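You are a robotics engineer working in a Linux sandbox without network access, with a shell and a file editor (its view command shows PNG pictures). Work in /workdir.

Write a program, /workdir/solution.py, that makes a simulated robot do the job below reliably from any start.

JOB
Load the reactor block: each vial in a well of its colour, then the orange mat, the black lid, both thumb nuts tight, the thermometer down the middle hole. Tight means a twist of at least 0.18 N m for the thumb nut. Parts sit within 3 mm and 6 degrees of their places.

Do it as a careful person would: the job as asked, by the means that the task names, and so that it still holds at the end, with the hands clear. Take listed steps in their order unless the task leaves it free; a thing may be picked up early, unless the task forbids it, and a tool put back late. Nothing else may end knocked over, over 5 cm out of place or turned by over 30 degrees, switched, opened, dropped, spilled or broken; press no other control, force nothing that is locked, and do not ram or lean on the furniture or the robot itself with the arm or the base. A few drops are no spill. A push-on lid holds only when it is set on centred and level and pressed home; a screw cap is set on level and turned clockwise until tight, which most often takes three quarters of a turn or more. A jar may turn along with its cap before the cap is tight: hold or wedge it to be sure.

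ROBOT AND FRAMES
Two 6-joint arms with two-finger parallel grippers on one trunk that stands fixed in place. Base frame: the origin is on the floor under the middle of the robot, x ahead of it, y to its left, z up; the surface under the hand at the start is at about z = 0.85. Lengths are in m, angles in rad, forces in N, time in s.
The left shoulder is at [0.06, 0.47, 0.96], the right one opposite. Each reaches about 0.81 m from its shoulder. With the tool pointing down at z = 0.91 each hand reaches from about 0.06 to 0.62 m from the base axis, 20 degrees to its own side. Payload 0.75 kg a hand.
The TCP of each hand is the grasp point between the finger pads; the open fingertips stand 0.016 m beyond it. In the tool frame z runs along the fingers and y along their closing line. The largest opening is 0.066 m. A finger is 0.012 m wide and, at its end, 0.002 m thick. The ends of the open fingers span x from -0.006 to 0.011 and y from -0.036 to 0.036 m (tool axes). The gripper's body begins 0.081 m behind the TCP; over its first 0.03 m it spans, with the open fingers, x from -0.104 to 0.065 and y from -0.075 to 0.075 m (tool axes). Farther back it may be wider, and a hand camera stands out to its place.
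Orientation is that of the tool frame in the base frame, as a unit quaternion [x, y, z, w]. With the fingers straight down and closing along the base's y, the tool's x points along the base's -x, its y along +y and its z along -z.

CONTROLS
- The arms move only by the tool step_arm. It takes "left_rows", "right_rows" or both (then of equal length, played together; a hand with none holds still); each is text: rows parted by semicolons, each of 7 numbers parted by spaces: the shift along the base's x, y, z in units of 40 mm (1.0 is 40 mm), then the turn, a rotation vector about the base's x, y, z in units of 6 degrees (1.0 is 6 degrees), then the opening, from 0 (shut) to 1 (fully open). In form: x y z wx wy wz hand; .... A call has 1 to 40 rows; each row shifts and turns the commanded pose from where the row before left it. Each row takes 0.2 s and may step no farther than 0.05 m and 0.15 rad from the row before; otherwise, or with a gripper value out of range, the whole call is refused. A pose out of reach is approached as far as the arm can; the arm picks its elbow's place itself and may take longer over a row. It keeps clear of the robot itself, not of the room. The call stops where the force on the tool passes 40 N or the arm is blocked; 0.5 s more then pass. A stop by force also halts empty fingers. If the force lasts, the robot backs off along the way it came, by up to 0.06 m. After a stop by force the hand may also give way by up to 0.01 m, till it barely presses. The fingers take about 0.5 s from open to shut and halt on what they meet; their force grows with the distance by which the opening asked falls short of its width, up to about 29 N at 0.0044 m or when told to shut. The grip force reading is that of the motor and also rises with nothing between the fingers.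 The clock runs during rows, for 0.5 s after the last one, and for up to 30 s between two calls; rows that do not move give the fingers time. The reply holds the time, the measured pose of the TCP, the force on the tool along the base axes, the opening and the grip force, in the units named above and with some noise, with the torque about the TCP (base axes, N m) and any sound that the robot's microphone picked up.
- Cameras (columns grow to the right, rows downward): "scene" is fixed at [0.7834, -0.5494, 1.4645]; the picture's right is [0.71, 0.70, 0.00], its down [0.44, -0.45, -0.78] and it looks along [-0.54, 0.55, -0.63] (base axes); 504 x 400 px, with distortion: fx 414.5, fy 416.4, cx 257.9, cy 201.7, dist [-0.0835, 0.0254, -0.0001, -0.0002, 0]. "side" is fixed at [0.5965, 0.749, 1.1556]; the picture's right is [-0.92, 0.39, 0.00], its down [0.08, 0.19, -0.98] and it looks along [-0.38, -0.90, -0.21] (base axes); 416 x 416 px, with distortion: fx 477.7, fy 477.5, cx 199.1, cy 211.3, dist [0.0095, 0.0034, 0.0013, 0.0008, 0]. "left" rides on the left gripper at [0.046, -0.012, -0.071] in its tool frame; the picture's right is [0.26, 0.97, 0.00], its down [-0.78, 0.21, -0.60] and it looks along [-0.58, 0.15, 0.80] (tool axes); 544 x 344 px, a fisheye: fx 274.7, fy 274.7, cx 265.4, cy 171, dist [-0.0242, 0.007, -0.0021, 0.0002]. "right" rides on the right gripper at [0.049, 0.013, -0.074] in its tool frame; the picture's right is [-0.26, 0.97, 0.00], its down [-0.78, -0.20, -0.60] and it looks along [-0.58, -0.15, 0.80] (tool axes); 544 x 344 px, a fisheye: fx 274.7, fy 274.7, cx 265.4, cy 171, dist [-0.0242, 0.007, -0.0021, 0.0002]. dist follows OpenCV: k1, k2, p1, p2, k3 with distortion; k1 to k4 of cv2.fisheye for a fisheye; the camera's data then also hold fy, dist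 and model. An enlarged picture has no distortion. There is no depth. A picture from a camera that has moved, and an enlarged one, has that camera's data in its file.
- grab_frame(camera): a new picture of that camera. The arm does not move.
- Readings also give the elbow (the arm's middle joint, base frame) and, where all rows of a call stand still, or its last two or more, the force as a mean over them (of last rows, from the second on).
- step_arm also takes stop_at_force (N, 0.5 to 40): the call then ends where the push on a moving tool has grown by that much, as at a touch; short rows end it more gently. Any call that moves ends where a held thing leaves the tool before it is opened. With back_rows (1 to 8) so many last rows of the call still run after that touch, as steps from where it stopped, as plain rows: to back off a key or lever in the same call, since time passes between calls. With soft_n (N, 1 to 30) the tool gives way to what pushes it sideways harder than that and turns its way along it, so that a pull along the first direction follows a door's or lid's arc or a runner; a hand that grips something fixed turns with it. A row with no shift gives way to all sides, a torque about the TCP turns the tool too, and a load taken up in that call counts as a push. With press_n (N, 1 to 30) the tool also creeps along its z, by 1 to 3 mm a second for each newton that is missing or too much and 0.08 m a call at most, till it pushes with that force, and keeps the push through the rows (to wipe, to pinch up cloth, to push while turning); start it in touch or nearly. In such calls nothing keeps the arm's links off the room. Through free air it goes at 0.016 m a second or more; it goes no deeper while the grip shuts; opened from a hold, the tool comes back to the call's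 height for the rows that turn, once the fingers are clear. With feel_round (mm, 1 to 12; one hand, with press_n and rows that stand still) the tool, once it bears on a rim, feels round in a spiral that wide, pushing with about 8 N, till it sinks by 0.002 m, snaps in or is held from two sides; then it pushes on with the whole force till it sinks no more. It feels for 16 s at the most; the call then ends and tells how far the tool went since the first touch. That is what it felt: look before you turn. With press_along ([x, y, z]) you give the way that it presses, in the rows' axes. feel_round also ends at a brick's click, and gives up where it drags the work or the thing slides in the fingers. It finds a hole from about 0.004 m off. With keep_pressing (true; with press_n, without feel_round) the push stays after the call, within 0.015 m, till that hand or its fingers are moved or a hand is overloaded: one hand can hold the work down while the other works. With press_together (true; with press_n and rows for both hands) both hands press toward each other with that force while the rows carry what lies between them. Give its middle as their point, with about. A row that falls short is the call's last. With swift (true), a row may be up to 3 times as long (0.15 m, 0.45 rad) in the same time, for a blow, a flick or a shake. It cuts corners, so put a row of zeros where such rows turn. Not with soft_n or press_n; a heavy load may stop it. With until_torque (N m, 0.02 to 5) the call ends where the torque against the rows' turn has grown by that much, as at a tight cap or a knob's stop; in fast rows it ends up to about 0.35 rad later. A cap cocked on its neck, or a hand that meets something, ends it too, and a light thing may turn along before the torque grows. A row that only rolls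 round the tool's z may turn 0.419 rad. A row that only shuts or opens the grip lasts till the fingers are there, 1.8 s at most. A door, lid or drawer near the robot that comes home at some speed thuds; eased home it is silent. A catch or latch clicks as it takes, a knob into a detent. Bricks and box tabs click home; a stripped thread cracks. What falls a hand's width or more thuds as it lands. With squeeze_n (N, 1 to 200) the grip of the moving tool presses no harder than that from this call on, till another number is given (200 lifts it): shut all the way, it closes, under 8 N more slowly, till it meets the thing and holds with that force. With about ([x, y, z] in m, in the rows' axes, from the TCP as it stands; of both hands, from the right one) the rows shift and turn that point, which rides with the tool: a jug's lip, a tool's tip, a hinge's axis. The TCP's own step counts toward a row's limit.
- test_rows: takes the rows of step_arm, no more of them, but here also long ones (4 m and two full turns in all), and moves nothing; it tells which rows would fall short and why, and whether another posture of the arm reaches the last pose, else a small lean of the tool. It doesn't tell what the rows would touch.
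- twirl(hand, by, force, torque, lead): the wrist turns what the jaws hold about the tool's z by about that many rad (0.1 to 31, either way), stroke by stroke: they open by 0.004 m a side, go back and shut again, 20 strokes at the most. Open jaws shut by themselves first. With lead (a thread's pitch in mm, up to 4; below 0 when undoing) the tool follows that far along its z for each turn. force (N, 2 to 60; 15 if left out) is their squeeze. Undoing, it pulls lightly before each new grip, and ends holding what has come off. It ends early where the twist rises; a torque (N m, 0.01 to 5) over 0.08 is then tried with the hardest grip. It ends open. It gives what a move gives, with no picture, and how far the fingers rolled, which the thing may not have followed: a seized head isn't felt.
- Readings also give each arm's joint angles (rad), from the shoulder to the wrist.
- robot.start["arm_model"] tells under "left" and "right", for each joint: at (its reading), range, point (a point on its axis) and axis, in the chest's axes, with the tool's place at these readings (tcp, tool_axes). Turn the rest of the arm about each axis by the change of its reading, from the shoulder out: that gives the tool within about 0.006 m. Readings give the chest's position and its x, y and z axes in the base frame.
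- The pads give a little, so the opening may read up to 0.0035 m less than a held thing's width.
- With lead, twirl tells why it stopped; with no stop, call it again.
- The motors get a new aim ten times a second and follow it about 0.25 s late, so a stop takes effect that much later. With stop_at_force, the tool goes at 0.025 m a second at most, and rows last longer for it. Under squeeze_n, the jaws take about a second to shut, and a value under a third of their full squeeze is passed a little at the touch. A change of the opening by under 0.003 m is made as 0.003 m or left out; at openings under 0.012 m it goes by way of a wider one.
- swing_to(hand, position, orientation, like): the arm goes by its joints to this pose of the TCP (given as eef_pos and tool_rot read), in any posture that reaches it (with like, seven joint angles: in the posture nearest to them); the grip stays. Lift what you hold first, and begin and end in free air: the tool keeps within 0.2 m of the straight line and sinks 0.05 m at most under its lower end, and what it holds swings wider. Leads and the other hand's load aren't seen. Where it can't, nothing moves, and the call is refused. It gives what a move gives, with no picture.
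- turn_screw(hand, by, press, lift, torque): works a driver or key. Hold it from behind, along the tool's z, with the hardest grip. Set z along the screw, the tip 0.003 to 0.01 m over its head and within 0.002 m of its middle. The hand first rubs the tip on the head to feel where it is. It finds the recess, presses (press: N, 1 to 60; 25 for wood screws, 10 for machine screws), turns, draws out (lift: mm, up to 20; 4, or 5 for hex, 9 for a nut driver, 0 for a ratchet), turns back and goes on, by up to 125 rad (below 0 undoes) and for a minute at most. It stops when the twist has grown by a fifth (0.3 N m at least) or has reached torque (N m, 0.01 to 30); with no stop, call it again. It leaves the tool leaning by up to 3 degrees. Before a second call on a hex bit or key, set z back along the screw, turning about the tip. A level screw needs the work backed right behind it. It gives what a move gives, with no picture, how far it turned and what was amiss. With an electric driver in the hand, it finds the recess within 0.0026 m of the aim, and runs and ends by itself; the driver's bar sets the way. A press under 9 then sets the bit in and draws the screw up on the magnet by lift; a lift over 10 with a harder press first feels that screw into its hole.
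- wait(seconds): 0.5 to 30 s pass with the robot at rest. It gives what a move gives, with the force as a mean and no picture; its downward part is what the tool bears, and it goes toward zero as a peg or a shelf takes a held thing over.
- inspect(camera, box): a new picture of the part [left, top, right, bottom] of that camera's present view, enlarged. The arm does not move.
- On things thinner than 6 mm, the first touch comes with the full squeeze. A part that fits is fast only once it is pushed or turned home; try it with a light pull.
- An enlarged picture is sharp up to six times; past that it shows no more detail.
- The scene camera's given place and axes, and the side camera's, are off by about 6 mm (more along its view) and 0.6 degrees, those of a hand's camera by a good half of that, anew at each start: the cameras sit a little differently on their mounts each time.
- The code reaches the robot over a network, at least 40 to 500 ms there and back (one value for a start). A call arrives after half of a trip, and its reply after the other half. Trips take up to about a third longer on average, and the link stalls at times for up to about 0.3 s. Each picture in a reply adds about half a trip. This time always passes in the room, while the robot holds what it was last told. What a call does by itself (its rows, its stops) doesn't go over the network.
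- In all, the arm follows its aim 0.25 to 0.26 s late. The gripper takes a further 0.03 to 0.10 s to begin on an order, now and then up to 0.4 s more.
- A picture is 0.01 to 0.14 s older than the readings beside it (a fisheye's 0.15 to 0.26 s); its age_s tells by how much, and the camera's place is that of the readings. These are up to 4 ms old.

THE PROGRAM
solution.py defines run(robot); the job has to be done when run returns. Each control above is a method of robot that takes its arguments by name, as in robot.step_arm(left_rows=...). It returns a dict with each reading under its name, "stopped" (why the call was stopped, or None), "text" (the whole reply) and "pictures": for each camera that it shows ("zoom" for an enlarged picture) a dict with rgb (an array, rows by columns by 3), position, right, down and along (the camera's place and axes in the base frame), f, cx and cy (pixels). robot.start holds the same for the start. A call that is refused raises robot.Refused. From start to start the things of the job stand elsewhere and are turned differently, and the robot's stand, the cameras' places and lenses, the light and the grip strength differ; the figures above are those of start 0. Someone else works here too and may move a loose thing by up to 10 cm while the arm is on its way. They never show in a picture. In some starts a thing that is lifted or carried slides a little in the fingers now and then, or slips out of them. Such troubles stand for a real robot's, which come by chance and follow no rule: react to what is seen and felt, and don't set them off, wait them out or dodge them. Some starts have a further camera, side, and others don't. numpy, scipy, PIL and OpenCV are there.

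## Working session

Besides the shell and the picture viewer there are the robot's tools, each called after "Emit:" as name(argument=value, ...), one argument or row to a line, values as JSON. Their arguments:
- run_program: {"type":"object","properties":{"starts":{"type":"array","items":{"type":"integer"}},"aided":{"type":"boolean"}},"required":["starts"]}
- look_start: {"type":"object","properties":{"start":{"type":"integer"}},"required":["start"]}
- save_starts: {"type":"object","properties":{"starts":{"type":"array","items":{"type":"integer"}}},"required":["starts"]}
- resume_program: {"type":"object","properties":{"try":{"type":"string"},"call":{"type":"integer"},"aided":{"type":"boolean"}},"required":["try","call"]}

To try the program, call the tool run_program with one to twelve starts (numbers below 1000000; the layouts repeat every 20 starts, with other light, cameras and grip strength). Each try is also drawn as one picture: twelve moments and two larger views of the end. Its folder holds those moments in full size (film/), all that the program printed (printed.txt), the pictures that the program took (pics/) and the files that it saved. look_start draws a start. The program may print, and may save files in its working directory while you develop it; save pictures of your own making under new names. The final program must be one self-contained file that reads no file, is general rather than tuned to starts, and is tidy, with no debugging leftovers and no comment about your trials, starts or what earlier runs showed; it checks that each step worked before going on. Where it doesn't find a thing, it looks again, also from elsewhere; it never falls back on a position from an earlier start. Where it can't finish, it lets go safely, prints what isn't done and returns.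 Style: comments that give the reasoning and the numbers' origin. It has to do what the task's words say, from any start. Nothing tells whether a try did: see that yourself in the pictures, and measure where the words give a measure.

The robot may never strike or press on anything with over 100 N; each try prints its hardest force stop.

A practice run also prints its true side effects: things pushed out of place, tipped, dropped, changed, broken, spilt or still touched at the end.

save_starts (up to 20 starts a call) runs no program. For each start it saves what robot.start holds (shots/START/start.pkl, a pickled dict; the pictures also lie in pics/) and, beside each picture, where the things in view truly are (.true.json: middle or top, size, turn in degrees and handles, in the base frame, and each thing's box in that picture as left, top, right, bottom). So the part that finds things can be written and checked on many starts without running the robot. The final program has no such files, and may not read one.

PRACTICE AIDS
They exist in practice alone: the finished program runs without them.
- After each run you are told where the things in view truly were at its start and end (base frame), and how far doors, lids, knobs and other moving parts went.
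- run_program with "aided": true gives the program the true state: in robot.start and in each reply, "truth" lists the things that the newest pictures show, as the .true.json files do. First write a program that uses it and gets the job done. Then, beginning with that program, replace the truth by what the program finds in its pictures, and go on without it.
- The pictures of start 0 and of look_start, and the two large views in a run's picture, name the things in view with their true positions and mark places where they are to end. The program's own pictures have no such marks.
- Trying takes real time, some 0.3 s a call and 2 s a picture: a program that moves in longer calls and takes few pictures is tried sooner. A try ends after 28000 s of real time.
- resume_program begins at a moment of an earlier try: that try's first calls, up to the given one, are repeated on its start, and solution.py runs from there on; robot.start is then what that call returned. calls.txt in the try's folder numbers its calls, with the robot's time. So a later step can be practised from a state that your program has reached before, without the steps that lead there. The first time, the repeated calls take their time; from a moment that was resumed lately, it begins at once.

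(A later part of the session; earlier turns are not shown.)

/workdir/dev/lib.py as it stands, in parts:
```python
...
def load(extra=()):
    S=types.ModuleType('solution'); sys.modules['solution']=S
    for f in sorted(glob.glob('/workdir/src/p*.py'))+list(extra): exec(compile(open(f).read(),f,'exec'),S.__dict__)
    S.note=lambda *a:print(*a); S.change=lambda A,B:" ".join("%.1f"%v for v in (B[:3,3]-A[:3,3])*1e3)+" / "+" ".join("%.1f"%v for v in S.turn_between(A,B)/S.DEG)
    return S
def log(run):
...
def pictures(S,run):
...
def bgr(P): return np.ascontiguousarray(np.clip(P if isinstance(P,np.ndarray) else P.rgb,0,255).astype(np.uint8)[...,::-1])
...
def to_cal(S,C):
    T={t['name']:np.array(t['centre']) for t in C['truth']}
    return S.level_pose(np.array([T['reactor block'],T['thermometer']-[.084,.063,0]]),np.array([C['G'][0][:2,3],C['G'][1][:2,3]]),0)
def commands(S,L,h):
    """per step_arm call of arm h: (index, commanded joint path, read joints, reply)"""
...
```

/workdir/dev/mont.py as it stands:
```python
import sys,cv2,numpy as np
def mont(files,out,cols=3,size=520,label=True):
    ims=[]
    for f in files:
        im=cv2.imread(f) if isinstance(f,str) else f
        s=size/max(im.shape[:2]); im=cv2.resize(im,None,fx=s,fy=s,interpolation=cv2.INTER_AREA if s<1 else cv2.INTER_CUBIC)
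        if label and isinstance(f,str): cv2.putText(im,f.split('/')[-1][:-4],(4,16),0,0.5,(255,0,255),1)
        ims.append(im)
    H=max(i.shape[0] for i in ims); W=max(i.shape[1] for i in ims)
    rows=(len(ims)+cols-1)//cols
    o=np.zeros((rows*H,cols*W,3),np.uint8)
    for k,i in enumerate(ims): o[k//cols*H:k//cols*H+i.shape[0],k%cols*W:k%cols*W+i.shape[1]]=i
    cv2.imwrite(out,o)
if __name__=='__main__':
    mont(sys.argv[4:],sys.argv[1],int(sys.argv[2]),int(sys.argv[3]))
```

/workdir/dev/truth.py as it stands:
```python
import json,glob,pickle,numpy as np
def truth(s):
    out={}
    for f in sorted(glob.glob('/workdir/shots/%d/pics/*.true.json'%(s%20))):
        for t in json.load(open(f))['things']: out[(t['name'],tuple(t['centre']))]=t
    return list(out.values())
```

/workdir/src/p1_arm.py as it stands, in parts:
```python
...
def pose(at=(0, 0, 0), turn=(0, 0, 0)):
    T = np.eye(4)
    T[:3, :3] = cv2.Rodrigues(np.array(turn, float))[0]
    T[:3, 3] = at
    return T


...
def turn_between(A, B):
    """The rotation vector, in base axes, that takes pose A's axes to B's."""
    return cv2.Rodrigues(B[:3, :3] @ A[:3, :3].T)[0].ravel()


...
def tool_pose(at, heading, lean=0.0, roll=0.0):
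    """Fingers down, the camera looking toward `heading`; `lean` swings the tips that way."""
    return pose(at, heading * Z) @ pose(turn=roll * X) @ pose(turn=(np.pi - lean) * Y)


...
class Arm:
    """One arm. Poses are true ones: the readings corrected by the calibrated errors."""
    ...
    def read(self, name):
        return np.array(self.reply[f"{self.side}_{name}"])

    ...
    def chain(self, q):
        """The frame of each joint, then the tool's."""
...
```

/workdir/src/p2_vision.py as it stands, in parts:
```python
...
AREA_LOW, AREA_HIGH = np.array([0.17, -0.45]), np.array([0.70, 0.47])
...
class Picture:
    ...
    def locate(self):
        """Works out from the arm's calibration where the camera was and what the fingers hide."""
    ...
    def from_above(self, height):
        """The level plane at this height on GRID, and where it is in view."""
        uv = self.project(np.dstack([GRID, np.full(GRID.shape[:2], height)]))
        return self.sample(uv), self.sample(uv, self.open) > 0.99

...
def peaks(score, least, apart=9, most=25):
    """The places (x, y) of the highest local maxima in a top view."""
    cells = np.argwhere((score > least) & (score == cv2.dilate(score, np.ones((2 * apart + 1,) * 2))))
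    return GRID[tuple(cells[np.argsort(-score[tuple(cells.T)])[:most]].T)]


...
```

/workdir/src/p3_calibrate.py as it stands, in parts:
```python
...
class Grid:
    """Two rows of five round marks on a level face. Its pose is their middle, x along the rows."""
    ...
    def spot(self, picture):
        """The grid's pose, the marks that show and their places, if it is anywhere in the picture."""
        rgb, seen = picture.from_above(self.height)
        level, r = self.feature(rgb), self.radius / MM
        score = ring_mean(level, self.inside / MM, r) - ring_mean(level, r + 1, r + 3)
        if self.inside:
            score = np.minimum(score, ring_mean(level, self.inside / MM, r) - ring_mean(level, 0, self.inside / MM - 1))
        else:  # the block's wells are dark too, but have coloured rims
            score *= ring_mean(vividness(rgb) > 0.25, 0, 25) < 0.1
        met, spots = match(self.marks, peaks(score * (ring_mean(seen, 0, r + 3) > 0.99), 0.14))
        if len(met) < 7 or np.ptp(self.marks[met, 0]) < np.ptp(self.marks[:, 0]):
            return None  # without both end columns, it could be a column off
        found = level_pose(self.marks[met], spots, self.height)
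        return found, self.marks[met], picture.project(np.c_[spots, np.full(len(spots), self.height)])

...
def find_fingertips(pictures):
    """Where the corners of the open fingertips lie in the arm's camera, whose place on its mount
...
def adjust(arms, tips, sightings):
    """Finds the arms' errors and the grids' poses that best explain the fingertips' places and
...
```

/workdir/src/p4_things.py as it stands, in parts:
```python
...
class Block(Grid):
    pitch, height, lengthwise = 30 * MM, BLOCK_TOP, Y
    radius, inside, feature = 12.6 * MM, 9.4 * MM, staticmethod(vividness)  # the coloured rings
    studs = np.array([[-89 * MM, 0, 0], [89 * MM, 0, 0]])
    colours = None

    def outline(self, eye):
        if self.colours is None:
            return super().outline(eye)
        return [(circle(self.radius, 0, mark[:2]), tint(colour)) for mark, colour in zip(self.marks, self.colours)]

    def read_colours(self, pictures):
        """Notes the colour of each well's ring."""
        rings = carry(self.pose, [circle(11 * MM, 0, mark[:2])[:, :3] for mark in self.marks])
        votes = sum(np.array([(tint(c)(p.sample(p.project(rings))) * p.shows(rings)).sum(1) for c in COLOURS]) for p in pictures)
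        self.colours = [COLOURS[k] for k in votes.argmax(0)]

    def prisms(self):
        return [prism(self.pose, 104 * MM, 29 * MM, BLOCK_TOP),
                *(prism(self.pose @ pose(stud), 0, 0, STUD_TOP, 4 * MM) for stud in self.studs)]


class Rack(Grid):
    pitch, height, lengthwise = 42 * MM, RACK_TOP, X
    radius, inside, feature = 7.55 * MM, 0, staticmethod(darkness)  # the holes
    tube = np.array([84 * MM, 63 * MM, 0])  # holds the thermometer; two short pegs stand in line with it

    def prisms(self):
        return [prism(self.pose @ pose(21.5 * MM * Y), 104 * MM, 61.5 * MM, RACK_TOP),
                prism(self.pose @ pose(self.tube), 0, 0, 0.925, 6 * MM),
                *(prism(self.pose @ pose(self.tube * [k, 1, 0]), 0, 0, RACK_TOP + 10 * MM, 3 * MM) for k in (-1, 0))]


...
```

```bash
cd /workdir/dev; cat > d3.py <<'E'
from lib import *
S=load()
for run in sys.argv[1:]:
    L=log(run); h='right'; C=commands(S,L,h); M=dict((i,t) for t,i in pickle.load(open('/workdir/runs/%s/marks.pkl'%run,'rb')))
    a=S.Arm(types.SimpleNamespace(start=L[0][2]),h); J=[0,1,3,4,5,6]; first=True; last=None; print(run)
    for i,p,q,r in C:
        if i in M:
            T=a.chain(p[-1])[-1]; j=np.array(r[h+'_joint angles'])[J]; P=np.array(r[h+'_eef_pos'])
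            if first: T0,j0,P0,c0=T,j,P,p[-1]; first=False; print(T[:3,3].round(5).tolist(),S.turn_between(S.tool_pose((0,0,0),0),T).round(4).tolist())
            cur=np.round((j-j0)*1e3)
            if last is None or abs(cur-last).max()>2.5 or M[i] in('back','backr','side'):
                last=cur
                print('%-5s%4d'%(M[i],i),'cmd %5.1f %5.1f %5.1f'%(*((T[:3,3]-T0[:3,3])[:2]*1e3),S.turn_between(T0,T)[1]*1e3),'| qc',' '.join('%3d'%x for x in np.round((p[-1]-c0)*1e3)[[1,2,4]]),'| j',' '.join('%3d'%x for x in cur),'| dp',' '.join('%4.1f'%x for x in (P-P0)*1e3))
E
python3 d3.py 013_start60 013_start43 013_start48
```

```text
013_start60
[0.60616, -0.47036, 1.00159] [0.0021, -0.0125, -0.0037]
0       5 cmd   0.0   0.0   0.0 | qc   0   0   0 | j   0   0   0   0   0   0 | dp  0.0  0.0  0.0
x      15 cmd  -0.5   0.0   0.0 | qc  -4   8  -4 | j   2   0  19   2  -9  -2 | dp -1.1  0.5 -5.6
x      17 cmd  -0.7   0.0   0.0 | qc  -6  11  -5 | j   2   0  22   2 -10  -2 | dp -1.2  0.6 -5.8
x      22 cmd  -1.2   0.0   0.0 | qc -10  19  -9 | j   2  -3  24   2 -10  -2 | dp -1.4  0.8 -5.1
x      25 cmd  -1.5   0.0   0.0 | qc -13  23 -11 | j   2  -3  27   2 -12  -2 | dp -1.4  0.8 -6.0
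x      26 cmd  -1.6   0.0   0.0 | qc -13  25 -11 | j   2  -3  33   2 -16  -2 | dp -1.6  0.9 -7.3
x      31 cmd  -2.1   0.0   0.0 | qc -17  32 -15 | j   2  -7  40   2 -19  -2 | dp -2.0  1.0 -7.3
x      36 cmd  -2.6   0.0   0.0 | qc -21  39 -18 | j   2 -10  47   2 -21  -2 | dp -2.6  0.9 -7.2
x      38 cmd  -2.8   0.0   0.0 | qc -23  42 -19 | j   2 -14  48   2 -21  -2 | dp -2.7  1.0 -6.6
x      45 cmd  -2.5   0.0   0.0 | qc -20  38 -17 | j   2 -17  50   2 -23  -2 | dp -3.0  1.4 -5.0
x      51 cmd  -1.9   0.0   0.0 | qc -16  29 -13 | j   2 -19  36   2 -16  -2 | dp -2.7  1.3  0.2
x      59 cmd  -1.1   0.0   0.0 | qc  -9  17  -8 | j   2 -21  33   2 -16  -2 | dp -2.4  1.4  1.6
x      63 cmd  -0.7   0.0   0.0 | qc  -6  11  -5 | j   2 -21  24   2 -10  -2 | dp -2.0  1.2  4.6
x      67 cmd  -0.3   0.0   0.0 | qc  -3   5  -2 | j   2 -17  12   2  -3  -2 | dp -1.8  1.4  6.3
x      73 cmd  -0.3   0.0   0.0 | qc  -3   5  -2 | j   4 -16   8   2  -2  -2 | dp -1.4  1.5  6.4
x      78 cmd  -0.8   0.0   0.0 | qc  -7  13  -6 | j   4 -14  19   4  -9  -2 | dp -1.3  1.6  2.4
x      79 cmd  -0.9   0.0   0.0 | qc  -8  14  -6 | j   4 -14  24   4 -10  -2 | dp -1.7  1.7  1.3
x      81 cmd  -1.1   0.0   0.0 | qc  -9  17  -8 | j   4 -14  33   4 -16  -2 | dp -2.0  1.6 -1.5
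x      91 cmd  -2.1   0.0   0.0 | qc -17  32 -15 | j   4 -16  36   4 -16  -2 | dp -2.3  1.7 -1.1
x     100 cmd  -3.0   0.0   0.0 | qc -24  45 -21 | j   4 -17  45   4 -19  -2 | dp -3.1  1.8 -3.1
013_start43
[0.60631, -0.46988, 1.0015] [-0.0006, -0.0144, -0.004]
0       5 cmd   0.0   0.0   0.0 | qc   0   0   0 | j   0   0   0   0   0   0 | dp  0.0  0.0  0.0
ry     11 cmd   0.0  -0.0  -1.0 | qc  -2   3  -2 | j   0  -4  10   0  -9   0 | dp  0.3  0.0 -1.2
ry     12 cmd   0.0   0.0  -2.0 | qc  -3   6  -5 | j   0  -2   7   0  -7   0 | dp  0.5  0.1 -1.2
ry     18 cmd   0.0  -0.0  -8.0 | qc -13  25 -19 | j   0  -4   9   0 -11   0 | dp  0.8  0.2 -0.9
ry     20 cmd   0.0  -0.0 -10.0 | qc -16  31 -24 | j   0  -9  28   0 -25   0 | dp  1.1  0.2 -3.5
ry     23 cmd   0.0  -0.0 -13.0 | qc -21  39 -31 | j   0 -14  52   1 -40   0 | dp  0.7  0.3 -7.6
ry     24 cmd   0.0  -0.0 -14.0 | qc -23  42 -34 | j   0 -18  66   3 -52   0 | dp  1.0  0.5 -10.0
ry     30 cmd   0.0  -0.0 -20.0 | qc -32  59 -47 | j   0 -21  66   3 -52   0 | dp  0.6  0.2 -8.7
ry     32 cmd   0.0  -0.0 -22.0 | qc -35  65 -52 | j   0 -35  98   3 -77   0 | dp  0.8  0.4 -9.7
ry     35 cmd   0.0  -0.0 -25.0 | qc -39  73 -59 | j   0 -37  96   1 -72   0 | dp -0.1  0.3 -8.7
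ry     39 cmd   0.0  -0.0 -29.0 | qc -45  84 -68 | j   0 -40 105   3 -82   0 | dp  0.7  0.7 -9.1
ry     42 cmd  -0.0  -0.0 -28.0 | qc -44  81 -65 | j   0 -39  99   3 -75   0 | dp  0.3  0.6 -8.4
ry     45 cmd   0.0  -0.0 -25.0 | qc -39  73 -59 | j   0 -42 101   3 -75   0 | dp  0.2  0.5 -7.2
ry     49 cmd   0.0  -0.0 -21.0 | qc -33  62 -50 | j   0 -37  73   3 -56   0 | dp  0.0  0.4 -1.5
ry     56 cmd   0.0  -0.0 -14.0 | qc -23  42 -34 | j   0 -33  52   3 -37   0 | dp -0.6  0.2  2.7
ry     59 cmd   0.0  -0.0 -11.0 | qc -18  34 -27 | j   0 -37  57   3 -40   0 | dp -0.8  0.2  2.5
ry     60 cmd   0.0  -0.0 -10.0 | qc -16  31 -24 | j   0 -37  59   3 -44   0 | dp -0.5  0.2  2.3
ry     62 cmd  -0.0  -0.0  -8.0 | qc -13  25 -19 | j   0 -35  56   3 -42   0 | dp -0.3  0.3  2.2
ry     66 cmd   0.0  -0.0  -4.0 | qc  -7  13 -10 | j   0 -21  26   3 -16   0 | dp -0.9  0.5  3.6
ry     68 cmd   0.0   0.0  -2.0 | qc  -3   6  -5 | j   0 -14  10   3  -7   0 | dp -0.1  0.4  4.3
ry     69 cmd   0.0  -0.0  -1.0 | qc  -2   3  -2 | j   0 -11   3   3  -5   0 | dp  0.3  0.3  4.3
ry     70 cmd   0.0  -0.0   0.0 | qc   0   0   0 | j   0 -12   7   3  -7   0 | dp  0.2  0.3  3.8
ry     79 cmd   0.0  -0.0  -9.0 | qc -15  28 -22 | j   0 -19  50   3 -40   0 | dp  0.7  0.2 -4.5
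ry     84 cmd   0.0  -0.0 -14.0 | qc -23  42 -34 | j   0 -18  45   3 -37   0 | dp  0.7  0.4 -4.0
ry     85 cmd   0.0  -0.0 -15.0 | qc -24  45 -36 | j   0 -21  52   3 -42   0 | dp  0.6  0.4 -4.0
ry     86 cmd   0.0  -0.0 -16.0 | qc -26  48 -38 | j   0 -18  40   3 -33   0 | dp  0.8  0.4 -3.0
ry     87 cmd   0.0  -0.0 -17.0 | qc -27  51 -40 | j   0 -21  47   3 -37   0 | dp  0.4  0.4 -3.0
ry     88 cmd   0.0  -0.0 -18.0 | qc -29  54 -43 | j   0 -26  70   3 -56   0 | dp  1.3  0.2 -6.8
ry     92 cmd   0.0  -0.0 -22.0 | qc -35  65 -52 | j   0 -28  73   1 -58   0 | dp  1.1  0.3 -6.7
ry     95 cmd   0.0  -0.0 -25.0 | qc -39  73 -59 | j   0 -30  77   1 -59   0 | dp  0.9  0.3 -6.5
ry     96 cmd   0.0   0.0 -26.0 | qc -41  76 -61 | j   0 -35  98   5 -77   0 | dp  0.8  0.9 -9.8
013_start48
[0.60634, -0.47019, 1.00148] [0.0013, -0.0151, -0.0039]
0       3 cmd   0.0   0.0   0.0 | qc   0   0   0 | j   0   0   0   0   0   0 | dp  0.0  0.0  0.0
back    9 cmd   0.0   0.0   0.0 | qc   0   0   0 | j   2 -24  24   0 -12   1 | dp -1.6  1.1  6.8
back   10 cmd   0.0   0.0   0.0 | qc   0   0   0 | j   2 -22  21   0 -12   1 | dp -1.2  1.2  6.4
back   11 cmd   0.0   0.0   0.0 | qc   0   0   0 | j   2 -29  37   0 -19   1 | dp -2.2  1.5  5.7
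back   12 cmd   0.0   0.0   0.0 | qc   0   0   0 | j   2 -26  28   0 -14   1 | dp -1.7  1.5  6.0
back   13 cmd   0.0   0.0   0.0 | qc   0   0   0 | j   2 -22  23   0 -14   1 | dp -1.0  1.4  6.0
back   14 cmd   0.0   0.0   0.0 | qc   0   0   0 | j   2 -24  31  -2 -17   1 | dp -1.3  1.4  5.2
back   15 cmd   0.0   0.0   0.0 | qc   0   0   0 | j   2 -26  31  -2 -17   1 | dp -1.3  1.4  5.2
back   16 cmd   0.0   0.0   0.0 | qc   0   0   0 | j   2 -28  35  -2 -19   1 | dp -1.7  1.5  5.4
back   17 cmd   0.0   0.0   0.0 | qc   0   0   0 | j   2 -31  42  -2 -21   1 | dp -2.4  1.3  5.1
back   18 cmd   0.0   0.0   0.0 | qc   0   0   0 | j   4 -22  23  -2 -14   1 | dp -1.0  1.5  5.5
back   19 cmd   0.0   0.0   0.0 | qc   0   0   0 | j   4 -31  42  -2 -21   1 | dp -2.2  1.6  5.5
back   20 cmd   0.0   0.0   0.0 | qc   0   0   0 | j   4 -24  28  -2 -16   1 | dp -1.5  1.6  5.7
back   21 cmd   0.0   0.0   0.0 | qc   0   0   0 | j   4 -14   7  -2  -5   1 | dp -0.2  1.4  5.6
back   22 cmd   0.0   0.0   0.0 | qc   0   0   0 | j   4 -19  19  -2 -12   1 | dp -0.7  1.4  5.5
back   23 cmd   0.0   0.0   0.0 | qc   0   0   0 | j   4 -19  18  -2 -12   1 | dp -0.5  1.5  5.2
backr  24 cmd  -0.0   0.0   0.0 | qc   0   0   0 | j   4 -15  11  -4  -7   3 | dp -0.4  1.0  5.3
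backr  25 cmd  -0.0   0.0   0.0 | qc   0   0   0 | j   4 -17  14  -4 -10   3 | dp -0.4  1.2  5.2
backr  26 cmd  -0.0   0.0   0.0 | qc   0   0   0 | j   4 -19  19  -4 -10   3 | dp -0.9  1.4  5.6
backr  27 cmd  -0.0   0.0   0.0 | qc   0   0   0 | j   4 -24  26  -4 -17   3 | dp -0.6  1.4  6.0
backr  28 cmd  -0.0   0.0   0.0 | qc   0   0   0 | j   4 -17  12  -6  -5   1 | dp -1.2  1.1  6.6
backr  29 cmd  -0.0   0.0   0.0 | qc   0   0   0 | j   4 -19  14  -4  -7   1 | dp -1.3  1.4  6.6
backr  30 cmd  -0.0   0.0   0.0 | qc   0   0   0 | j   4 -24  26  -4 -12   1 | dp -1.9  1.4  6.4
backr  31 cmd  -0.0   0.0   0.0 | qc   0   0   0 | j   4 -26  28  -4 -16   1 | dp -1.5  1.4  6.1
backr  32 cmd  -0.0   0.0   0.0 | qc   0   0   0 | j   4 -31  40  -4 -21   1 | dp -2.0  1.4  6.0
backr  33 cmd  -0.0   0.0   0.0 | qc   0   0   0 | j   4 -28  33  -4 -19   1 | dp -1.4  1.5  5.3
backr  34 cmd  -0.0   0.0   0.0 | qc   0   0   0 | j   4 -17  16  -4  -9   1 | dp -1.0  1.5  5.6
backr  35 cmd  -0.0   0.0   0.0 | qc   0   0   0 | j   4 -17  14  -4  -7   1 | dp -1.1  1.3  5.8
backr  36 cmd  -0.0   0.0   0.0 | qc   0   0   0 | j   4 -29  38  -4 -23   1 | dp -1.7  1.5  5.5
backr  37 cmd  -0.0   0.0   0.0 | qc   0   0   0 | j   4 -24  26  -6 -14   1 | dp -1.4  1.3  5.9
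backr  38 cmd  -0.0   0.0   0.0 | qc   0   0   0 | j   4 -29  37  -6 -23   1 | dp -1.5  1.4  5.7
side   39 cmd  -0.0   0.0   0.0 | qc   0   0   0 | j   7 -28  35  -6 -21   5 | dp -1.4  2.4  5.7
side   40 cmd  -0.0   0.0   0.0 | qc   0   0   0 | j   9 -28  35  -6 -21   6 | dp -1.1  3.5  5.7
side   41 cmd  -0.0   0.0   0.0 | qc   0   0   0 | j   7 -24  26  -6 -17   6 | dp -0.7  3.4  6.4
side   42 cmd  -0.0   0.0   0.0 | qc   0   0   0 | j   7 -17  16  -6 -10   5 | dp -0.4  3.5  5.1
side   43 cmd  -0.0   0.0   0.0 | qc   0   0   0 | j   9 -19  19  -6 -14   6 | dp -0.5  4.5  4.8
side   44 cmd  -0.0   0.0   0.0 | qc   0   0   0 | j   7 -15  12  -6  -9   5 | dp -0.5  3.1  5.4
side   45 cmd  -0.0   0.0   0.0 | qc   0   0   0 | j  10 -14   7  -6  -5   8 | dp -0.5  4.4  5.9
side   46 cmd  -0.0   0.0   0.0 | qc   0   0   0 | j   9 -14   9  -6  -9   6 | dp -0.1  4.1  5.5
side   47 cmd  -0.0   0.0   0.0 | qc   0   0   0 | j  10 -14   9  -6  -9   8 | dp -0.1  4.7  5.3
side   48 cmd  -0.0   0.0   0.0 | qc   0   0   0 | j   7 -14  12  -6 -10   5 | dp  0.1  3.0  4.4
side   49 cmd  -0.0   0.0   0.0 | qc   0   0   0 | j   7 -14  14  -6 -10   6 | dp  0.1  3.3  4.2
side   50 cmd  -0.0   0.0   0.0 | qc   0   0   0 | j   9 -14  12  -6  -9   6 | dp -0.2  3.3  4.1
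side   51 cmd  -0.0   0.0   0.0 | qc   0   0   0 | j   7 -14  16  -6 -12   5 | dp  0.1  3.1  3.8
side   52 cmd  -0.0   0.0   0.0 | qc   0   0   0 | j   7 -12   7  -6  -3   5 | dp -0.5  2.7  5.3
side   53 cmd  -0.0   0.0   0.0 | qc   0   0   0 | j   9 -14   9  -6  -7   6 | dp -0.4  3.6  4.9
y      62 cmd  -0.0   2.7   0.0 | qc   0   0   0 | j   9 -10   4  -6  -3   6 | dp -0.2  3.6  4.9
y      65 cmd   0.0   3.6   0.0 | qc   0   0   0 | j  10 -10   7  -7  -5   8 | dp -0.2  4.4  4.8
y      69 cmd   0.0   4.8   0.0 | qc   0   0   0 | j  12 -12  14  -7 -10  10 | dp  0.0  5.7  2.7
y      73 cmd   0.0   6.0   0.0 | qc   0   0   0 | j  12 -10   9  -7  -5  12 | dp -0.4  6.2  3.1
y      78 cmd   0.0   7.5   0.0 | qc   0  -1   0 | j  16 -10  11  -7  -7  13 | dp -0.2  7.8  3.4
```

```bash
cd /workdir
cd dev; cat c8.py; python3 c8.py 011_start46 2>&1 | tail -40
```

```text
# calibration regression on logged surveys
from lib import *
S=load()
for run in sys.argv[1:]:
    arms,P=pictures(S,run); W=[p for p in P if p.lens is not None and p.i>0][:20]; G=[S.Block(),S.Rack()]; t=time.process_time()
    print(run,S.calibrate([arms['right'],arms['left']],G,W),[(g.pose[:3,3]*1000).round() for g in G],round(time.process_time()-t)); G[0].read_colours(W); print(''.join(c[0] for c in G[0].colours))
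011_start46 False [array([369., -35., 884.]), array([389., 184., 868.])] 18
gyrpbpbgyr
```

```bash
cd /workdir/dev; cat > d4.py <<'E'
from lib import *
S=load()
run=sys.argv[1]
arms,P=pictures(S,run); W=[p for p in P if p.lens is not None and p.i>0][:20]; G=[S.Block(),S.Rack()]
print([ (t['name'],t['centre']) for t in log(run)[0][2].get('truth',[]) if t['name'] in('reactor block','thermometer')])
A=[arms['right'],arms['left']]
tips=[S.find_fingertips([p for p in W if p.arm is a]) for a in A]
for method in (S.Grid.search,S.Grid.search,S.Grid.trace,S.Grid.trace):
    if method is S.Grid.search:
        for g in G: print([(k,(s[0][:2,3]*1e3).round().tolist(),len(s[1])) for k,p in enumerate(W) if (s:=g.spot(p))])
    sg=[f for g in G for f in method(g,W)]
    if not sg: break
    m=S.adjust(A,tips,sg)
    for p in W: p.locate()
    print(method.__name__,[(W.index(s[0]),'BR'[G.index(s[1])],round(float(x),1)) for s,x in zip(sg,m)]); print([(g.pose[:3,3]*1000).round() for g in G]); print([np.round(a.errors/S.ERROR_SIZE,1) for a in A])
cv2.imwrite('../v/a.png',np.vstack([np.hstack([cv2.resize(bgr(p),None,fx=.6,fy=.6) for p in W[k:k+5]]) for k in range(0,20,5)]))
E
python3 d4.py 011_start46
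```

```text
[('reactor block', [0.366, -0.036, 0.891]), ('thermometer', [0.469, 0.247, 0.904])]
[(6, [383.0, -40.0], 10), (8, [384.0, -42.0], 10)]
[(4, [389.0, 146.0], 9), (7, [391.0, 165.0], 8), (8, [394.0, 175.0], 10), (9, [397.0, 166.0], 10), (10, [388.0, 192.0], 10), (11, [389.0, 193.0], 10), (12, [387.0, 189.0], 9), (14, [387.0, 191.0], 10)]
search [(6, 'B', 0.2), (8, 'B', 0.2), (4, 'R', 0.2), (7, 'R', 0.2), (8, 'R', 0.2), (9, 'R', 0.2), (10, 'R', 0.2), (11, 'R', 0.3), (12, 'R', 0.4), (14, 'R', 0.3)]
[array([369., -35., 884.]), array([389., 184., 868.])]
[array([-0.9, -0.1,  0. ,  2.2,  0.4,  1.1, -0.1, -0.2,  0.7,  0.6,  0.1, -0.2,  0. ,  0.2,  0.1, -0.8,  0.2,  0.6, -1.2,  0.9, -0.4]), array([ 0.2, -0.1,  0.6, -0.6, -1. , -0.6, -0.5, -0.4, -0.3, -0.7, -0. ,  0.2, -0.4,  0.2, -0.1,  0.1, -0.5, -0.2,  0.5,  1.6,  0.7])]
[]
[(4, [389.0, 184.0], 10), (7, [389.0, 184.0], 7), (8, [389.0, 184.0], 10), (9, [389.0, 184.0], 9), (10, [389.0, 184.0], 10), (11, [389.0, 184.0], 10), (12, [389.0, 184.0], 9), (14, [389.0, 184.0], 10)]
search [(4, 'R', 0.2), (7, 'R', 0.2), (8, 'R', 0.2), (9, 'R', 0.2), (10, 'R', 0.2), (11, 'R', 0.1), (12, 'R', 0.3), (14, 'R', 0.4)]
[array([369., -35., 884.]), array([386., 181., 868.])]
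[array([-0.8, -0.5,  0.2,  2.1,  0.5,  1.2,  0.2, -0.1,  0.6,  0. ,  0.1, -0.2, -0. ,  0.6,  0.4, -0.9,  0.2,  0.6, -0.9,  0.8, -0.5]), array([ 0. , -0.2,  0.2, -0.6, -0.9, -0.7, -0.3,  0.3, -0.2, -0.4, -0. ,  0.2, -0.1, -0.4,  0.3,  0.1, -0.5, -0.2,  0.5,  1.8,  0.7])]
trace [(0, 'B', 0.1), (1, 'B', 0.1), (4, 'B', 0.2), (5, 'B', 0.1), (6, 'B', 0.2), (8, 'B', 0.2), (10, 'B', 0.2), (12, 'B', 0.4), (14, 'B', 0.2), (18, 'B', 0.2), (19, 'B', 0.2), (4, 'R', 0.4), (6, 'R', 0.3), (7, 'R', 0.2), (8, 'R', 0.2), (9, 'R', 0.3), (10, 'R', 0.2), (11, 'R', 0.2), (12, 'R', 0.2), (13, 'R', 0.3), (14, 'R', 0.2), (15, 'R', 0.2), (16, 'R', 0.1), (18, 'R', 0.4)]
[array([368., -36., 884.]), array([387., 184., 868.])]
[array([-0.8, -0.1, -0.1,  2.2,  0.3,  1.2, -0.1, -0.1,  0.1,  0.5,  0. , -1.6,  0.4,  0.1,  0.5, -0.8,  0.2,  0.6, -1.1,  1. , -0.4]), array([ 0.1,  0.1, -0.9, -0.7, -0.7, -0.8, -0.2,  1.8, -0. , -0.2, -0. ,  1.5,  0. , -0.5, -0.5,  0.1, -0.5, -0.2,  0.6,  1.8,  0.7])]
trace [(0, 'B', 0.1), (1, 'B', 0.1), (4, 'B', 0.2), (5, 'B', 0.1), (6, 'B', 0.2), (8, 'B', 0.2), (10, 'B', 0.2), (12, 'B', 0.4), (14, 'B', 0.2), (18, 'B', 0.2), (19, 'B', 0.2), (4, 'R', 0.4), (6, 'R', 0.3), (7, 'R', 0.2), (8, 'R', 0.2), (9, 'R', 0.3), (10, 'R', 0.1), (11, 'R', 0.2), (12, 'R', 0.2), (13, 'R', 0.3), (14, 'R', 0.2), (15, 'R', 0.2), (16, 'R', 0.1), (18, 'R', 0.3)]
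[array([368., -36., 884.]), array([387., 184., 868.])]
[array([-0.8, -0.1,  0. ,  2.2,  0.3,  1.2, -0.1, -0.2,  0.1,  0.6,  0. , -1.6,  0.4,  0.1,  0.5, -0.8,  0.2,  0.6, -1.1,  1. , -0.4]), array([ 0.1,  0.1, -0.9, -0.7, -0.7, -0.8, -0.2,  1.8, -0.1, -0.2, -0. ,  1.6,  0. , -0.5, -0.5,  0.1, -0.5, -0.2,  0.6,  1.8,  0.7])]
```

```bash
cd /workdir/dev; cat > d5.py <<'E'
from lib import *
S=load()
arms,P=pictures(S,sys.argv[1]); W=[p for p in P if p.lens is not None and p.i>0][:20]; g=S.Block(); ims=[]
for k in (0,1,6):
    p=W[k]; rgb,seen=p.from_above(g.height); level=g.feature(rgb); r=g.radius/S.MM; R=S.ring_mean
    s=np.minimum(R(level,g.inside/S.MM,r)-R(level,r+1,r+3),R(level,g.inside/S.MM,r)-R(level,0,g.inside/S.MM-1))
    pk=S.peaks(s*(R(seen,0,r+3)>.99),.05); print(k,[(int(x*1e3),int(y*1e3),round(float(s[int(round((x-S.AREA_LOW[0])*1e3)),int(round((y-S.AREA_LOW[1])*1e3))]),2)) for x,y in pk])
    sl=np.s_[130:300,270:570]
    ims.append(np.hstack([cv2.resize(bgr(rgb[sl]),None,fx=2,fy=2),cv2.resize(bgr(np.dstack([level[sl]*300]*3)),None,fx=2,fy=2)]))
cv2.imwrite('../v/a.png',np.vstack(ims))
E
python3 d5.py 011_start46
```

```text
0 [(391, -78, 0.15), (389, -49, 0.12), (361, -81, 0.12), (356, -23, 0.12), (364, -110, 0.09), (354, 4, 0.08), (394, -108, 0.07), (384, 7, 0.07), (387, -20, 0.06), (334, 76, 0.06), (266, 161, 0.06), (353, 75, 0.06), (359, -52, 0.05), (271, 118, 0.05), (252, 116, 0.05)]
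1 [(389, -65, 0.35), (386, -35, 0.27), (392, -95, 0.19), (361, -98, 0.18), (383, -5, 0.18)]
6 [(401, -68, 0.26), (364, -10, 0.26), (370, -70, 0.22), (398, -37, 0.21), (361, 20, 0.18), (392, 22, 0.18), (367, -40, 0.15), (404, -99, 0.14), (373, -101, 0.14), (395, -7, 0.14), (247, 141, 0.05), (412, -52, 0.05)]
```

View /workdir/v/a.png

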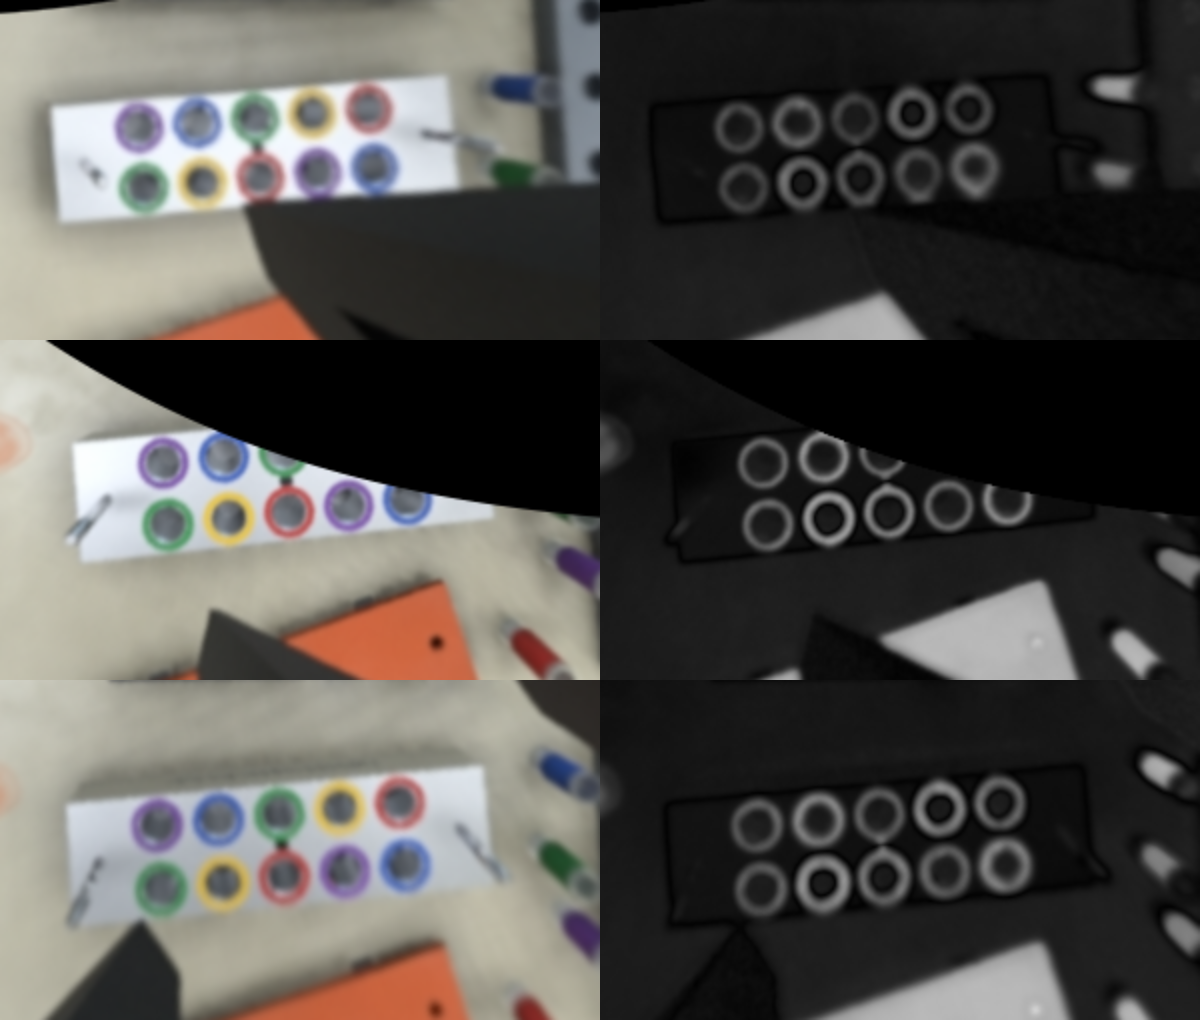

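```bash
cd /workdir; python3 - <<'E'
import re
p='src/p3_calibrate.py'; s=open(p).read()
s=s.replace("> 0.99), 0.14))","> 0.99), self.faintest))")
open(p,'w').write(s)
p='src/p4_things.py'; s=open(p).read()
s=s.replace("staticmethod(vividness)  # the coloured rings\n","staticmethod(vividness)  # the coloured rings\n    faintest = 0.05  # they are thin, and pale in bright light\n")
s=s.replace("staticmethod(darkness)  # the holes\n","staticmethod(darkness)  # the holes\n    faintest = 0.14\n")
open(p,'w').write(s)
E
cd dev; R=$(ls ../runs | grep -E '^(010|011)'); (echo $R | tr ' ' '\n' | xargs -P2 -n1 python3 c8.py) 2>&1 | paste - - - | cut -c1-200
```

```text
cal [[9, 8], [5, 8]] [0.26 0.32 0.32] 0.11	010_start24 True [array([ 453., -207.,  884.]), array([435.,  34., 868.])] 23	gyrpbpbgyr
cal [[9, 8], [5, 7]] [0.3  0.32 0.34] 0.11	010_start20 True [array([ 390., -182.,  884.]), array([384.,  35., 868.])] 24	gyrpbpbgyr
cal [[9, 7], [6, 5]] [0.57 0.93 0.98] 0.23	010_start25 True [array([ 414., -215.,  884.]), array([444.,  18., 868.])] 25	gyrpbpbgyr
cal [[6, 5], [5, 8]] [0.21 0.25 0.31] 0.12	010_start26 True [array([368., -35., 884.]), array([387., 185., 868.])] 24	gyrpbpbgyr
cal [[10, 7], [10, 6]] [0.26 0.35 0.38] 0.14	010_start32 True [array([ 434., -227.,  884.]), array([430.,  39., 868.])] 23	rygbpbpryg
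cal [[9, 6], [5, 9]] [0.29 0.3  0.36] 0.15	010_start33 True [array([395., -61., 884.]), array([390., 133., 868.])] 23	gyrpbpbgyr
cal [[9, 6], [5, 8]] [0.24 0.27 0.29] 0.17	010_start37 True [array([435., -10., 884.]), array([431., 184., 868.])] 21	gyrpbpbgyr
cal [[8, 10], [5, 10]] [0.25 0.26 0.39] 0.13	010_start34 True [array([ 441., -209.,  884.]), array([437., -13., 868.])] 24	gyrpbpbgyr
cal [[9, 8], [5, 8]] [0.24 0.25 0.31] 0.14	010_start38 True [array([ 494., -109.,  884.]), array([489.,  85., 868.])] 20	gyrpbpbgyr
cal [[8, 5], [5, 8]] [0.29 0.3  0.39] 0.15	010_start39 True [array([ 379., -142.,  884.]), array([392.,  79., 868.])] 20	gyrpbpbgyr
cal [[9, 7], [6, 7]] [0.35 0.37 0.37] 0.21	011_start40 True [array([ 389., -181.,  884.]), array([382.,  37., 868.])] 22	gyrpbpbgyr
cal [[6, 5], [5, 8]] [0.35 0.37 0.38] 0.21	011_start46 True [array([368., -36., 884.]), array([387., 184., 868.])] 22	gyrpbpbgyr
cal [[9, 6], [5, 8]] [0.21 0.25 0.28] 0.15	011_start57 True [array([436., -10., 884.]), array([431., 184., 868.])] 21	gyrpbpbgyr
```

```bash
cd /workdir/dev; python3 d4.py 010_start25 | cut -c1-900; python3 - <<'E'
from lib import *
C=pickle.load(open('/workdir/runs/010_start25/cal.pkl','rb'))
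print([(t['name'],t['centre'],t['yaw']) for t in C['truth'] if t['name'] in('reactor block','thermometer')])
S=load(); arms,P=pictures(S,'010_start25'); W=[p for p in P if p.lens is not None and p.i>0][:20]
L=log('010_start25')
for k,p in enumerate(W): print(k,p.i,p.q.round(2),L[p.i][2]['pictures'][p.arm.side].get('age_s'),[n for n,_,_ in L[p.i-3:p.i]])
E
```

```text
[('reactor block', [0.413, -0.2, 0.891]), ('thermometer', [0.519, 0.097, 0.904])]
[(0, [418.0, -192.0], 10), (1, [412.0, -191.0], 10), (2, [416.0, -196.0], 8), (3, [419.0, -194.0], 10), (4, [418.0, -189.0], 10), (5, [425.0, -190.0], 9)]
[(4, [445.0, 54.0], 9), (6, [442.0, 43.0], 8), (9, [441.0, 46.0], 9), (10, [435.0, 65.0], 9), (11, [447.0, 58.0], 9), (13, [437.0, 54.0], 8), (14, [434.0, 65.0], 8)]
search [(0, 'B', 0.2), (1, 'B', 0.3), (2, 'B', 0.4), (3, 'B', 0.6), (4, 'B', 0.3), (5, 'B', 0.3), (4, 'R', 0.2), (6, 'R', 0.2), (9, 'R', 0.2), (10, 'R', 0.3), (11, 'R', 0.4), (13, 'R', 0.4), (14, 'R', 0.4)]
[array([ 415., -215.,  884.]), array([445.,  19., 868.])]
[array([-1.1, -0.3,  0.4,  0.2,  0.8, -0.8,  0.1, -0.1,  0.2,  0.5,  0.2, -0.9, -0.2,  0.2, -0.3,  0. ,  0.4,  0.3, -0.3, -0.5,  0.3]), array([-0.2, -0. , -1.3, -1.5, -1.6, -0.5,  1.2, -0.4, -1.1, -1.3, -0.2,  1.2,  0.9, -1. ,  0.9, -0.4,  0.1,  0.5, -0.1,  1.6,  0.7])]
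[(0, [415.0, -215.0], 10), (1, [415.0, -214.0], 10), (2, [415.0, -215.0], 8), (3, [415.0, -214.0], 9), (4, [415.0, -214.0], 10), (5, [415.0, -214.0], 9), (6, [415.0, -214.0], 7), (11, [417.0, -214.0], 9), (18, [420.0, -221.0], 10), (19, [418.0, -218.0], 10)]
[(4, [445.0, 19.0], 9), (6, [445.0, 19.0], 8), (9, [445.0, 19.0], 9), (10, [445.0, 19.0], 9), (11, [445.0, 19.0], 9), (13, [445.0, 19.0], 8), (14, [445.0, 19.0], 8)]
search [(0, 'B', 0.2), (1, 'B', 0.1), (2, 'B', 0.3), (3, 'B', 0.2), (4, 'B', 0.2), (5, 'B', 0.3), (6, 'B', 0.5), (11, 'B', 0.3), (18, 'B', 0.3), (19, 'B', 0.3), (4, 'R', 0.2), (6, 'R', 0.5), (9, 'R', 0.2), (10, 'R', 0.3), (11, 'R', 0.5), (13, 'R', 0.6), (14, 'R', 0.4)]
[array([ 414., -216.,  884.]), array([444.,  17., 868.])]
[array([-1.1, -0.4,  0.4,  0.1,  0.8, -0.7,  0.2, -0. ,  0.6,  0.6,  0.1, -1.3,  0.3,  0.2,  0. ,  0. ,  0.3,  0.3, -0.4, -0.3,  0.3]), array([-0.3, -0.1, -1.6, -1.5, -1.9, -0.6,  1.3,  0.7, -1. ,  1.2, -0.1,  1.3,  1.5, -1.3,  0.5, -0.4,  0.1,  0.5, -0. ,  1.7,  0.7])]
trace [(0, 'B', 0.3), (1, 'B', 0.1), (2, 'B', 0.1), (3, 'B', 0.1), (4, 'B', 0.1), (5, 'B', 0.1), (6, 'B', 0.1), (7, 'B', 0.1), (8, 'B', 0.2), (10, 'B', 0.1), (11, 'B', 0.3), (14, 'B', 0.2), (18, 'B', 0.1), (19, 'B', 0.2), (1, 'R', 0.2), (2, 'R', 0.3), (3, 'R', 0.5), (6, 'R', 0.2), (7, 'R', 0.3), (8, 'R', 0.2), (9, 'R', 0.1), (10, 'R', 0.2), (11, 'R', 0.4), (12, 'R', 0.2), (13, 'R', 0.6), (14, 'R', 0.7), (15, 'R', 0.6), (18, 'R', 0.6)]
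[array([ 415., -217.,  884.]), array([446.,  17., 868.])]
[array([-1.1, -0.1,  0.3,  0.1,  0.8, -0.7,  0. ,  0. ,  0.6,  0.8,  0.1, -1.7,  0.9,  0.4,  0.2,  0. ,  0.3,  0.3, -0.3, -0.3,  0.3]), array([-0.3,  1.1, -1.5, -1.4, -2.1, -0.5, -0.2,  0.4, -2.3,  1.7, -0.1,  1.7,  1.6, -1.5,  1.3, -0.4,  0.2,  0.5,  0.1,  1.3,  0.7])]
trace [(0, 'B', 0.3), (1, 'B', 0.1), (2, 'B', 0.1), (3, 'B', 0.1), (4, 'B', 0.1), (5, 'B', 0.1), (6, 'B', 0.1), (7, 'B', 0.1), (8, 'B', 0.2), (10, 'B', 0.2), (11, 'B', 0.1), (14, 'B', 0.4), (15, 'B', 0.6), (18, 'B', 0.1), (19, 'B', 0.3), (1, 'R', 0.2), (2, 'R', 0.3), (3, 'R', 0.4), (6, 'R', 0.3), (7, 'R', 0.3), (8, 'R', 0.2), (9, 'R', 0.1), (10, 'R', 0.2), (11, 'R', 0.4), (12, 'R', 0.3), (13, 'R', 1.0), (14, 'R', 0.9), (15, 'R', 0.3), (18, 'R', 0.4)]
[array([ 414., -215.,  884.]), array([444.,  18., 868.])]
[array([-1. , -0.1,  0.2,  0.1,  0.8, -0.7,  0. ,  0.1,  0.6,  0.7,  0.1, -1.9,  1. ,  0.4,  0.3,  0. ,  0.3,  0.3, -0.3, -0.3,  0.3]), array([-0.4,  1. , -1. , -1.3, -2.1, -0.7, -0.2,  0.1, -1.1,  1. , -0.1,  1.9,  1.3, -2.4,  0.9, -0.4,  0.3,  0.5,  0.1,  0.7,  0.5])]
[('reactor block', [0.413, -0.2, 0.891], -90.0), ('thermometer', [0.519, 0.097, 0.904], -90.0)]
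0 4 [0.8  0.32 0.82 0.   2.   0.45] 0.158 ['step_arm', 'step_arm', 'step_arm']
1 10 [ 1.02  0.52  0.85 -0.25  1.89  1.19] 0.155 ['step_arm', 'step_arm', 'step_arm']
2 13 [0.66 0.01 1.81 0.19 0.96 0.63] 0.185 ['grab_frame', 'step_arm', 'step_arm']
3 16 [ 0.59  0.23  1.36  0.01  1.57 -0.46] 0.16 ['grab_frame', 'step_arm', 'step_arm']
4 19 [ 0.75  0.16  1.39 -0.23  1.5  -1.16] 0.173 ['grab_frame', 'step_arm', 'step_arm']
5 22 [ 0.57 -0.34  2.2   0.09  0.76 -0.18] 0.165 ['grab_frame', 'step_arm', 'step_arm']
6 28 [0.99 0.59 0.63 0.08 2.06 0.54] 0.184 ['step_arm', 'step_arm', 'step_arm']
7 32 [ 0.81  0.48  0.78 -0.07  1.72  0.39] 0.158 ['step_arm', 'step_arm', 'step_arm']
8 36 [0.78 0.68 0.57 0.3  1.7  0.59] 0.169 ['step_arm', 'step_arm', 'step_arm']
9 39 [ 0.82  0.54  0.71  0.09  1.68 -0.36] 0.179 ['grab_frame', 'step_arm', 'step_arm']
10 43 [-0.91  0.49  0.57  0.04  2.   -0.46] 0.224 ['step_arm', 'step_arm', 'step_arm']
11 47 [-1.13  0.44  1.02  0.33  1.64 -1.  ] 0.219 ['step_arm', 'step_arm', 'step_arm']
12 51 [-0.76  0.25  1.49 -0.14  1.04 -0.75] 0.221 ['step_arm', 'step_arm', 'step_arm']
13 56 [-0.79  0.79  0.48  0.01  1.88  0.25] 0.241 ['step_arm', 'step_arm', 'step_arm']
14 59 [-0.82  0.59  0.68  0.11  1.77  0.92] 0.233 ['grab_frame', 'step_arm', 'step_arm']
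15 62 [-0.85  0.02  1.83  0.09  0.77 -0.21] 0.217 ['grab_frame', 'step_arm', 'step_arm']
16 65 [-0.67  0.43  1.07 -0.11  1.96 -0.37] 0.222 ['grab_frame', 'step_arm', 'step_arm']
17 70 [-0.52  0.71  0.49 -0.01  1.96 -0.31] 0.22 ['step_arm', 'step_arm', 'step_arm']
18 76 [-1.12  0.38  0.88  0.02  1.44 -0.3 ] 0.211 ['step_arm', 'step_arm', 'step_arm']
19 80 [-1.    0.6   0.49 -0.06  1.63  0.15] 0.219 ['step_arm', 'step_arm', 'step_arm']
```

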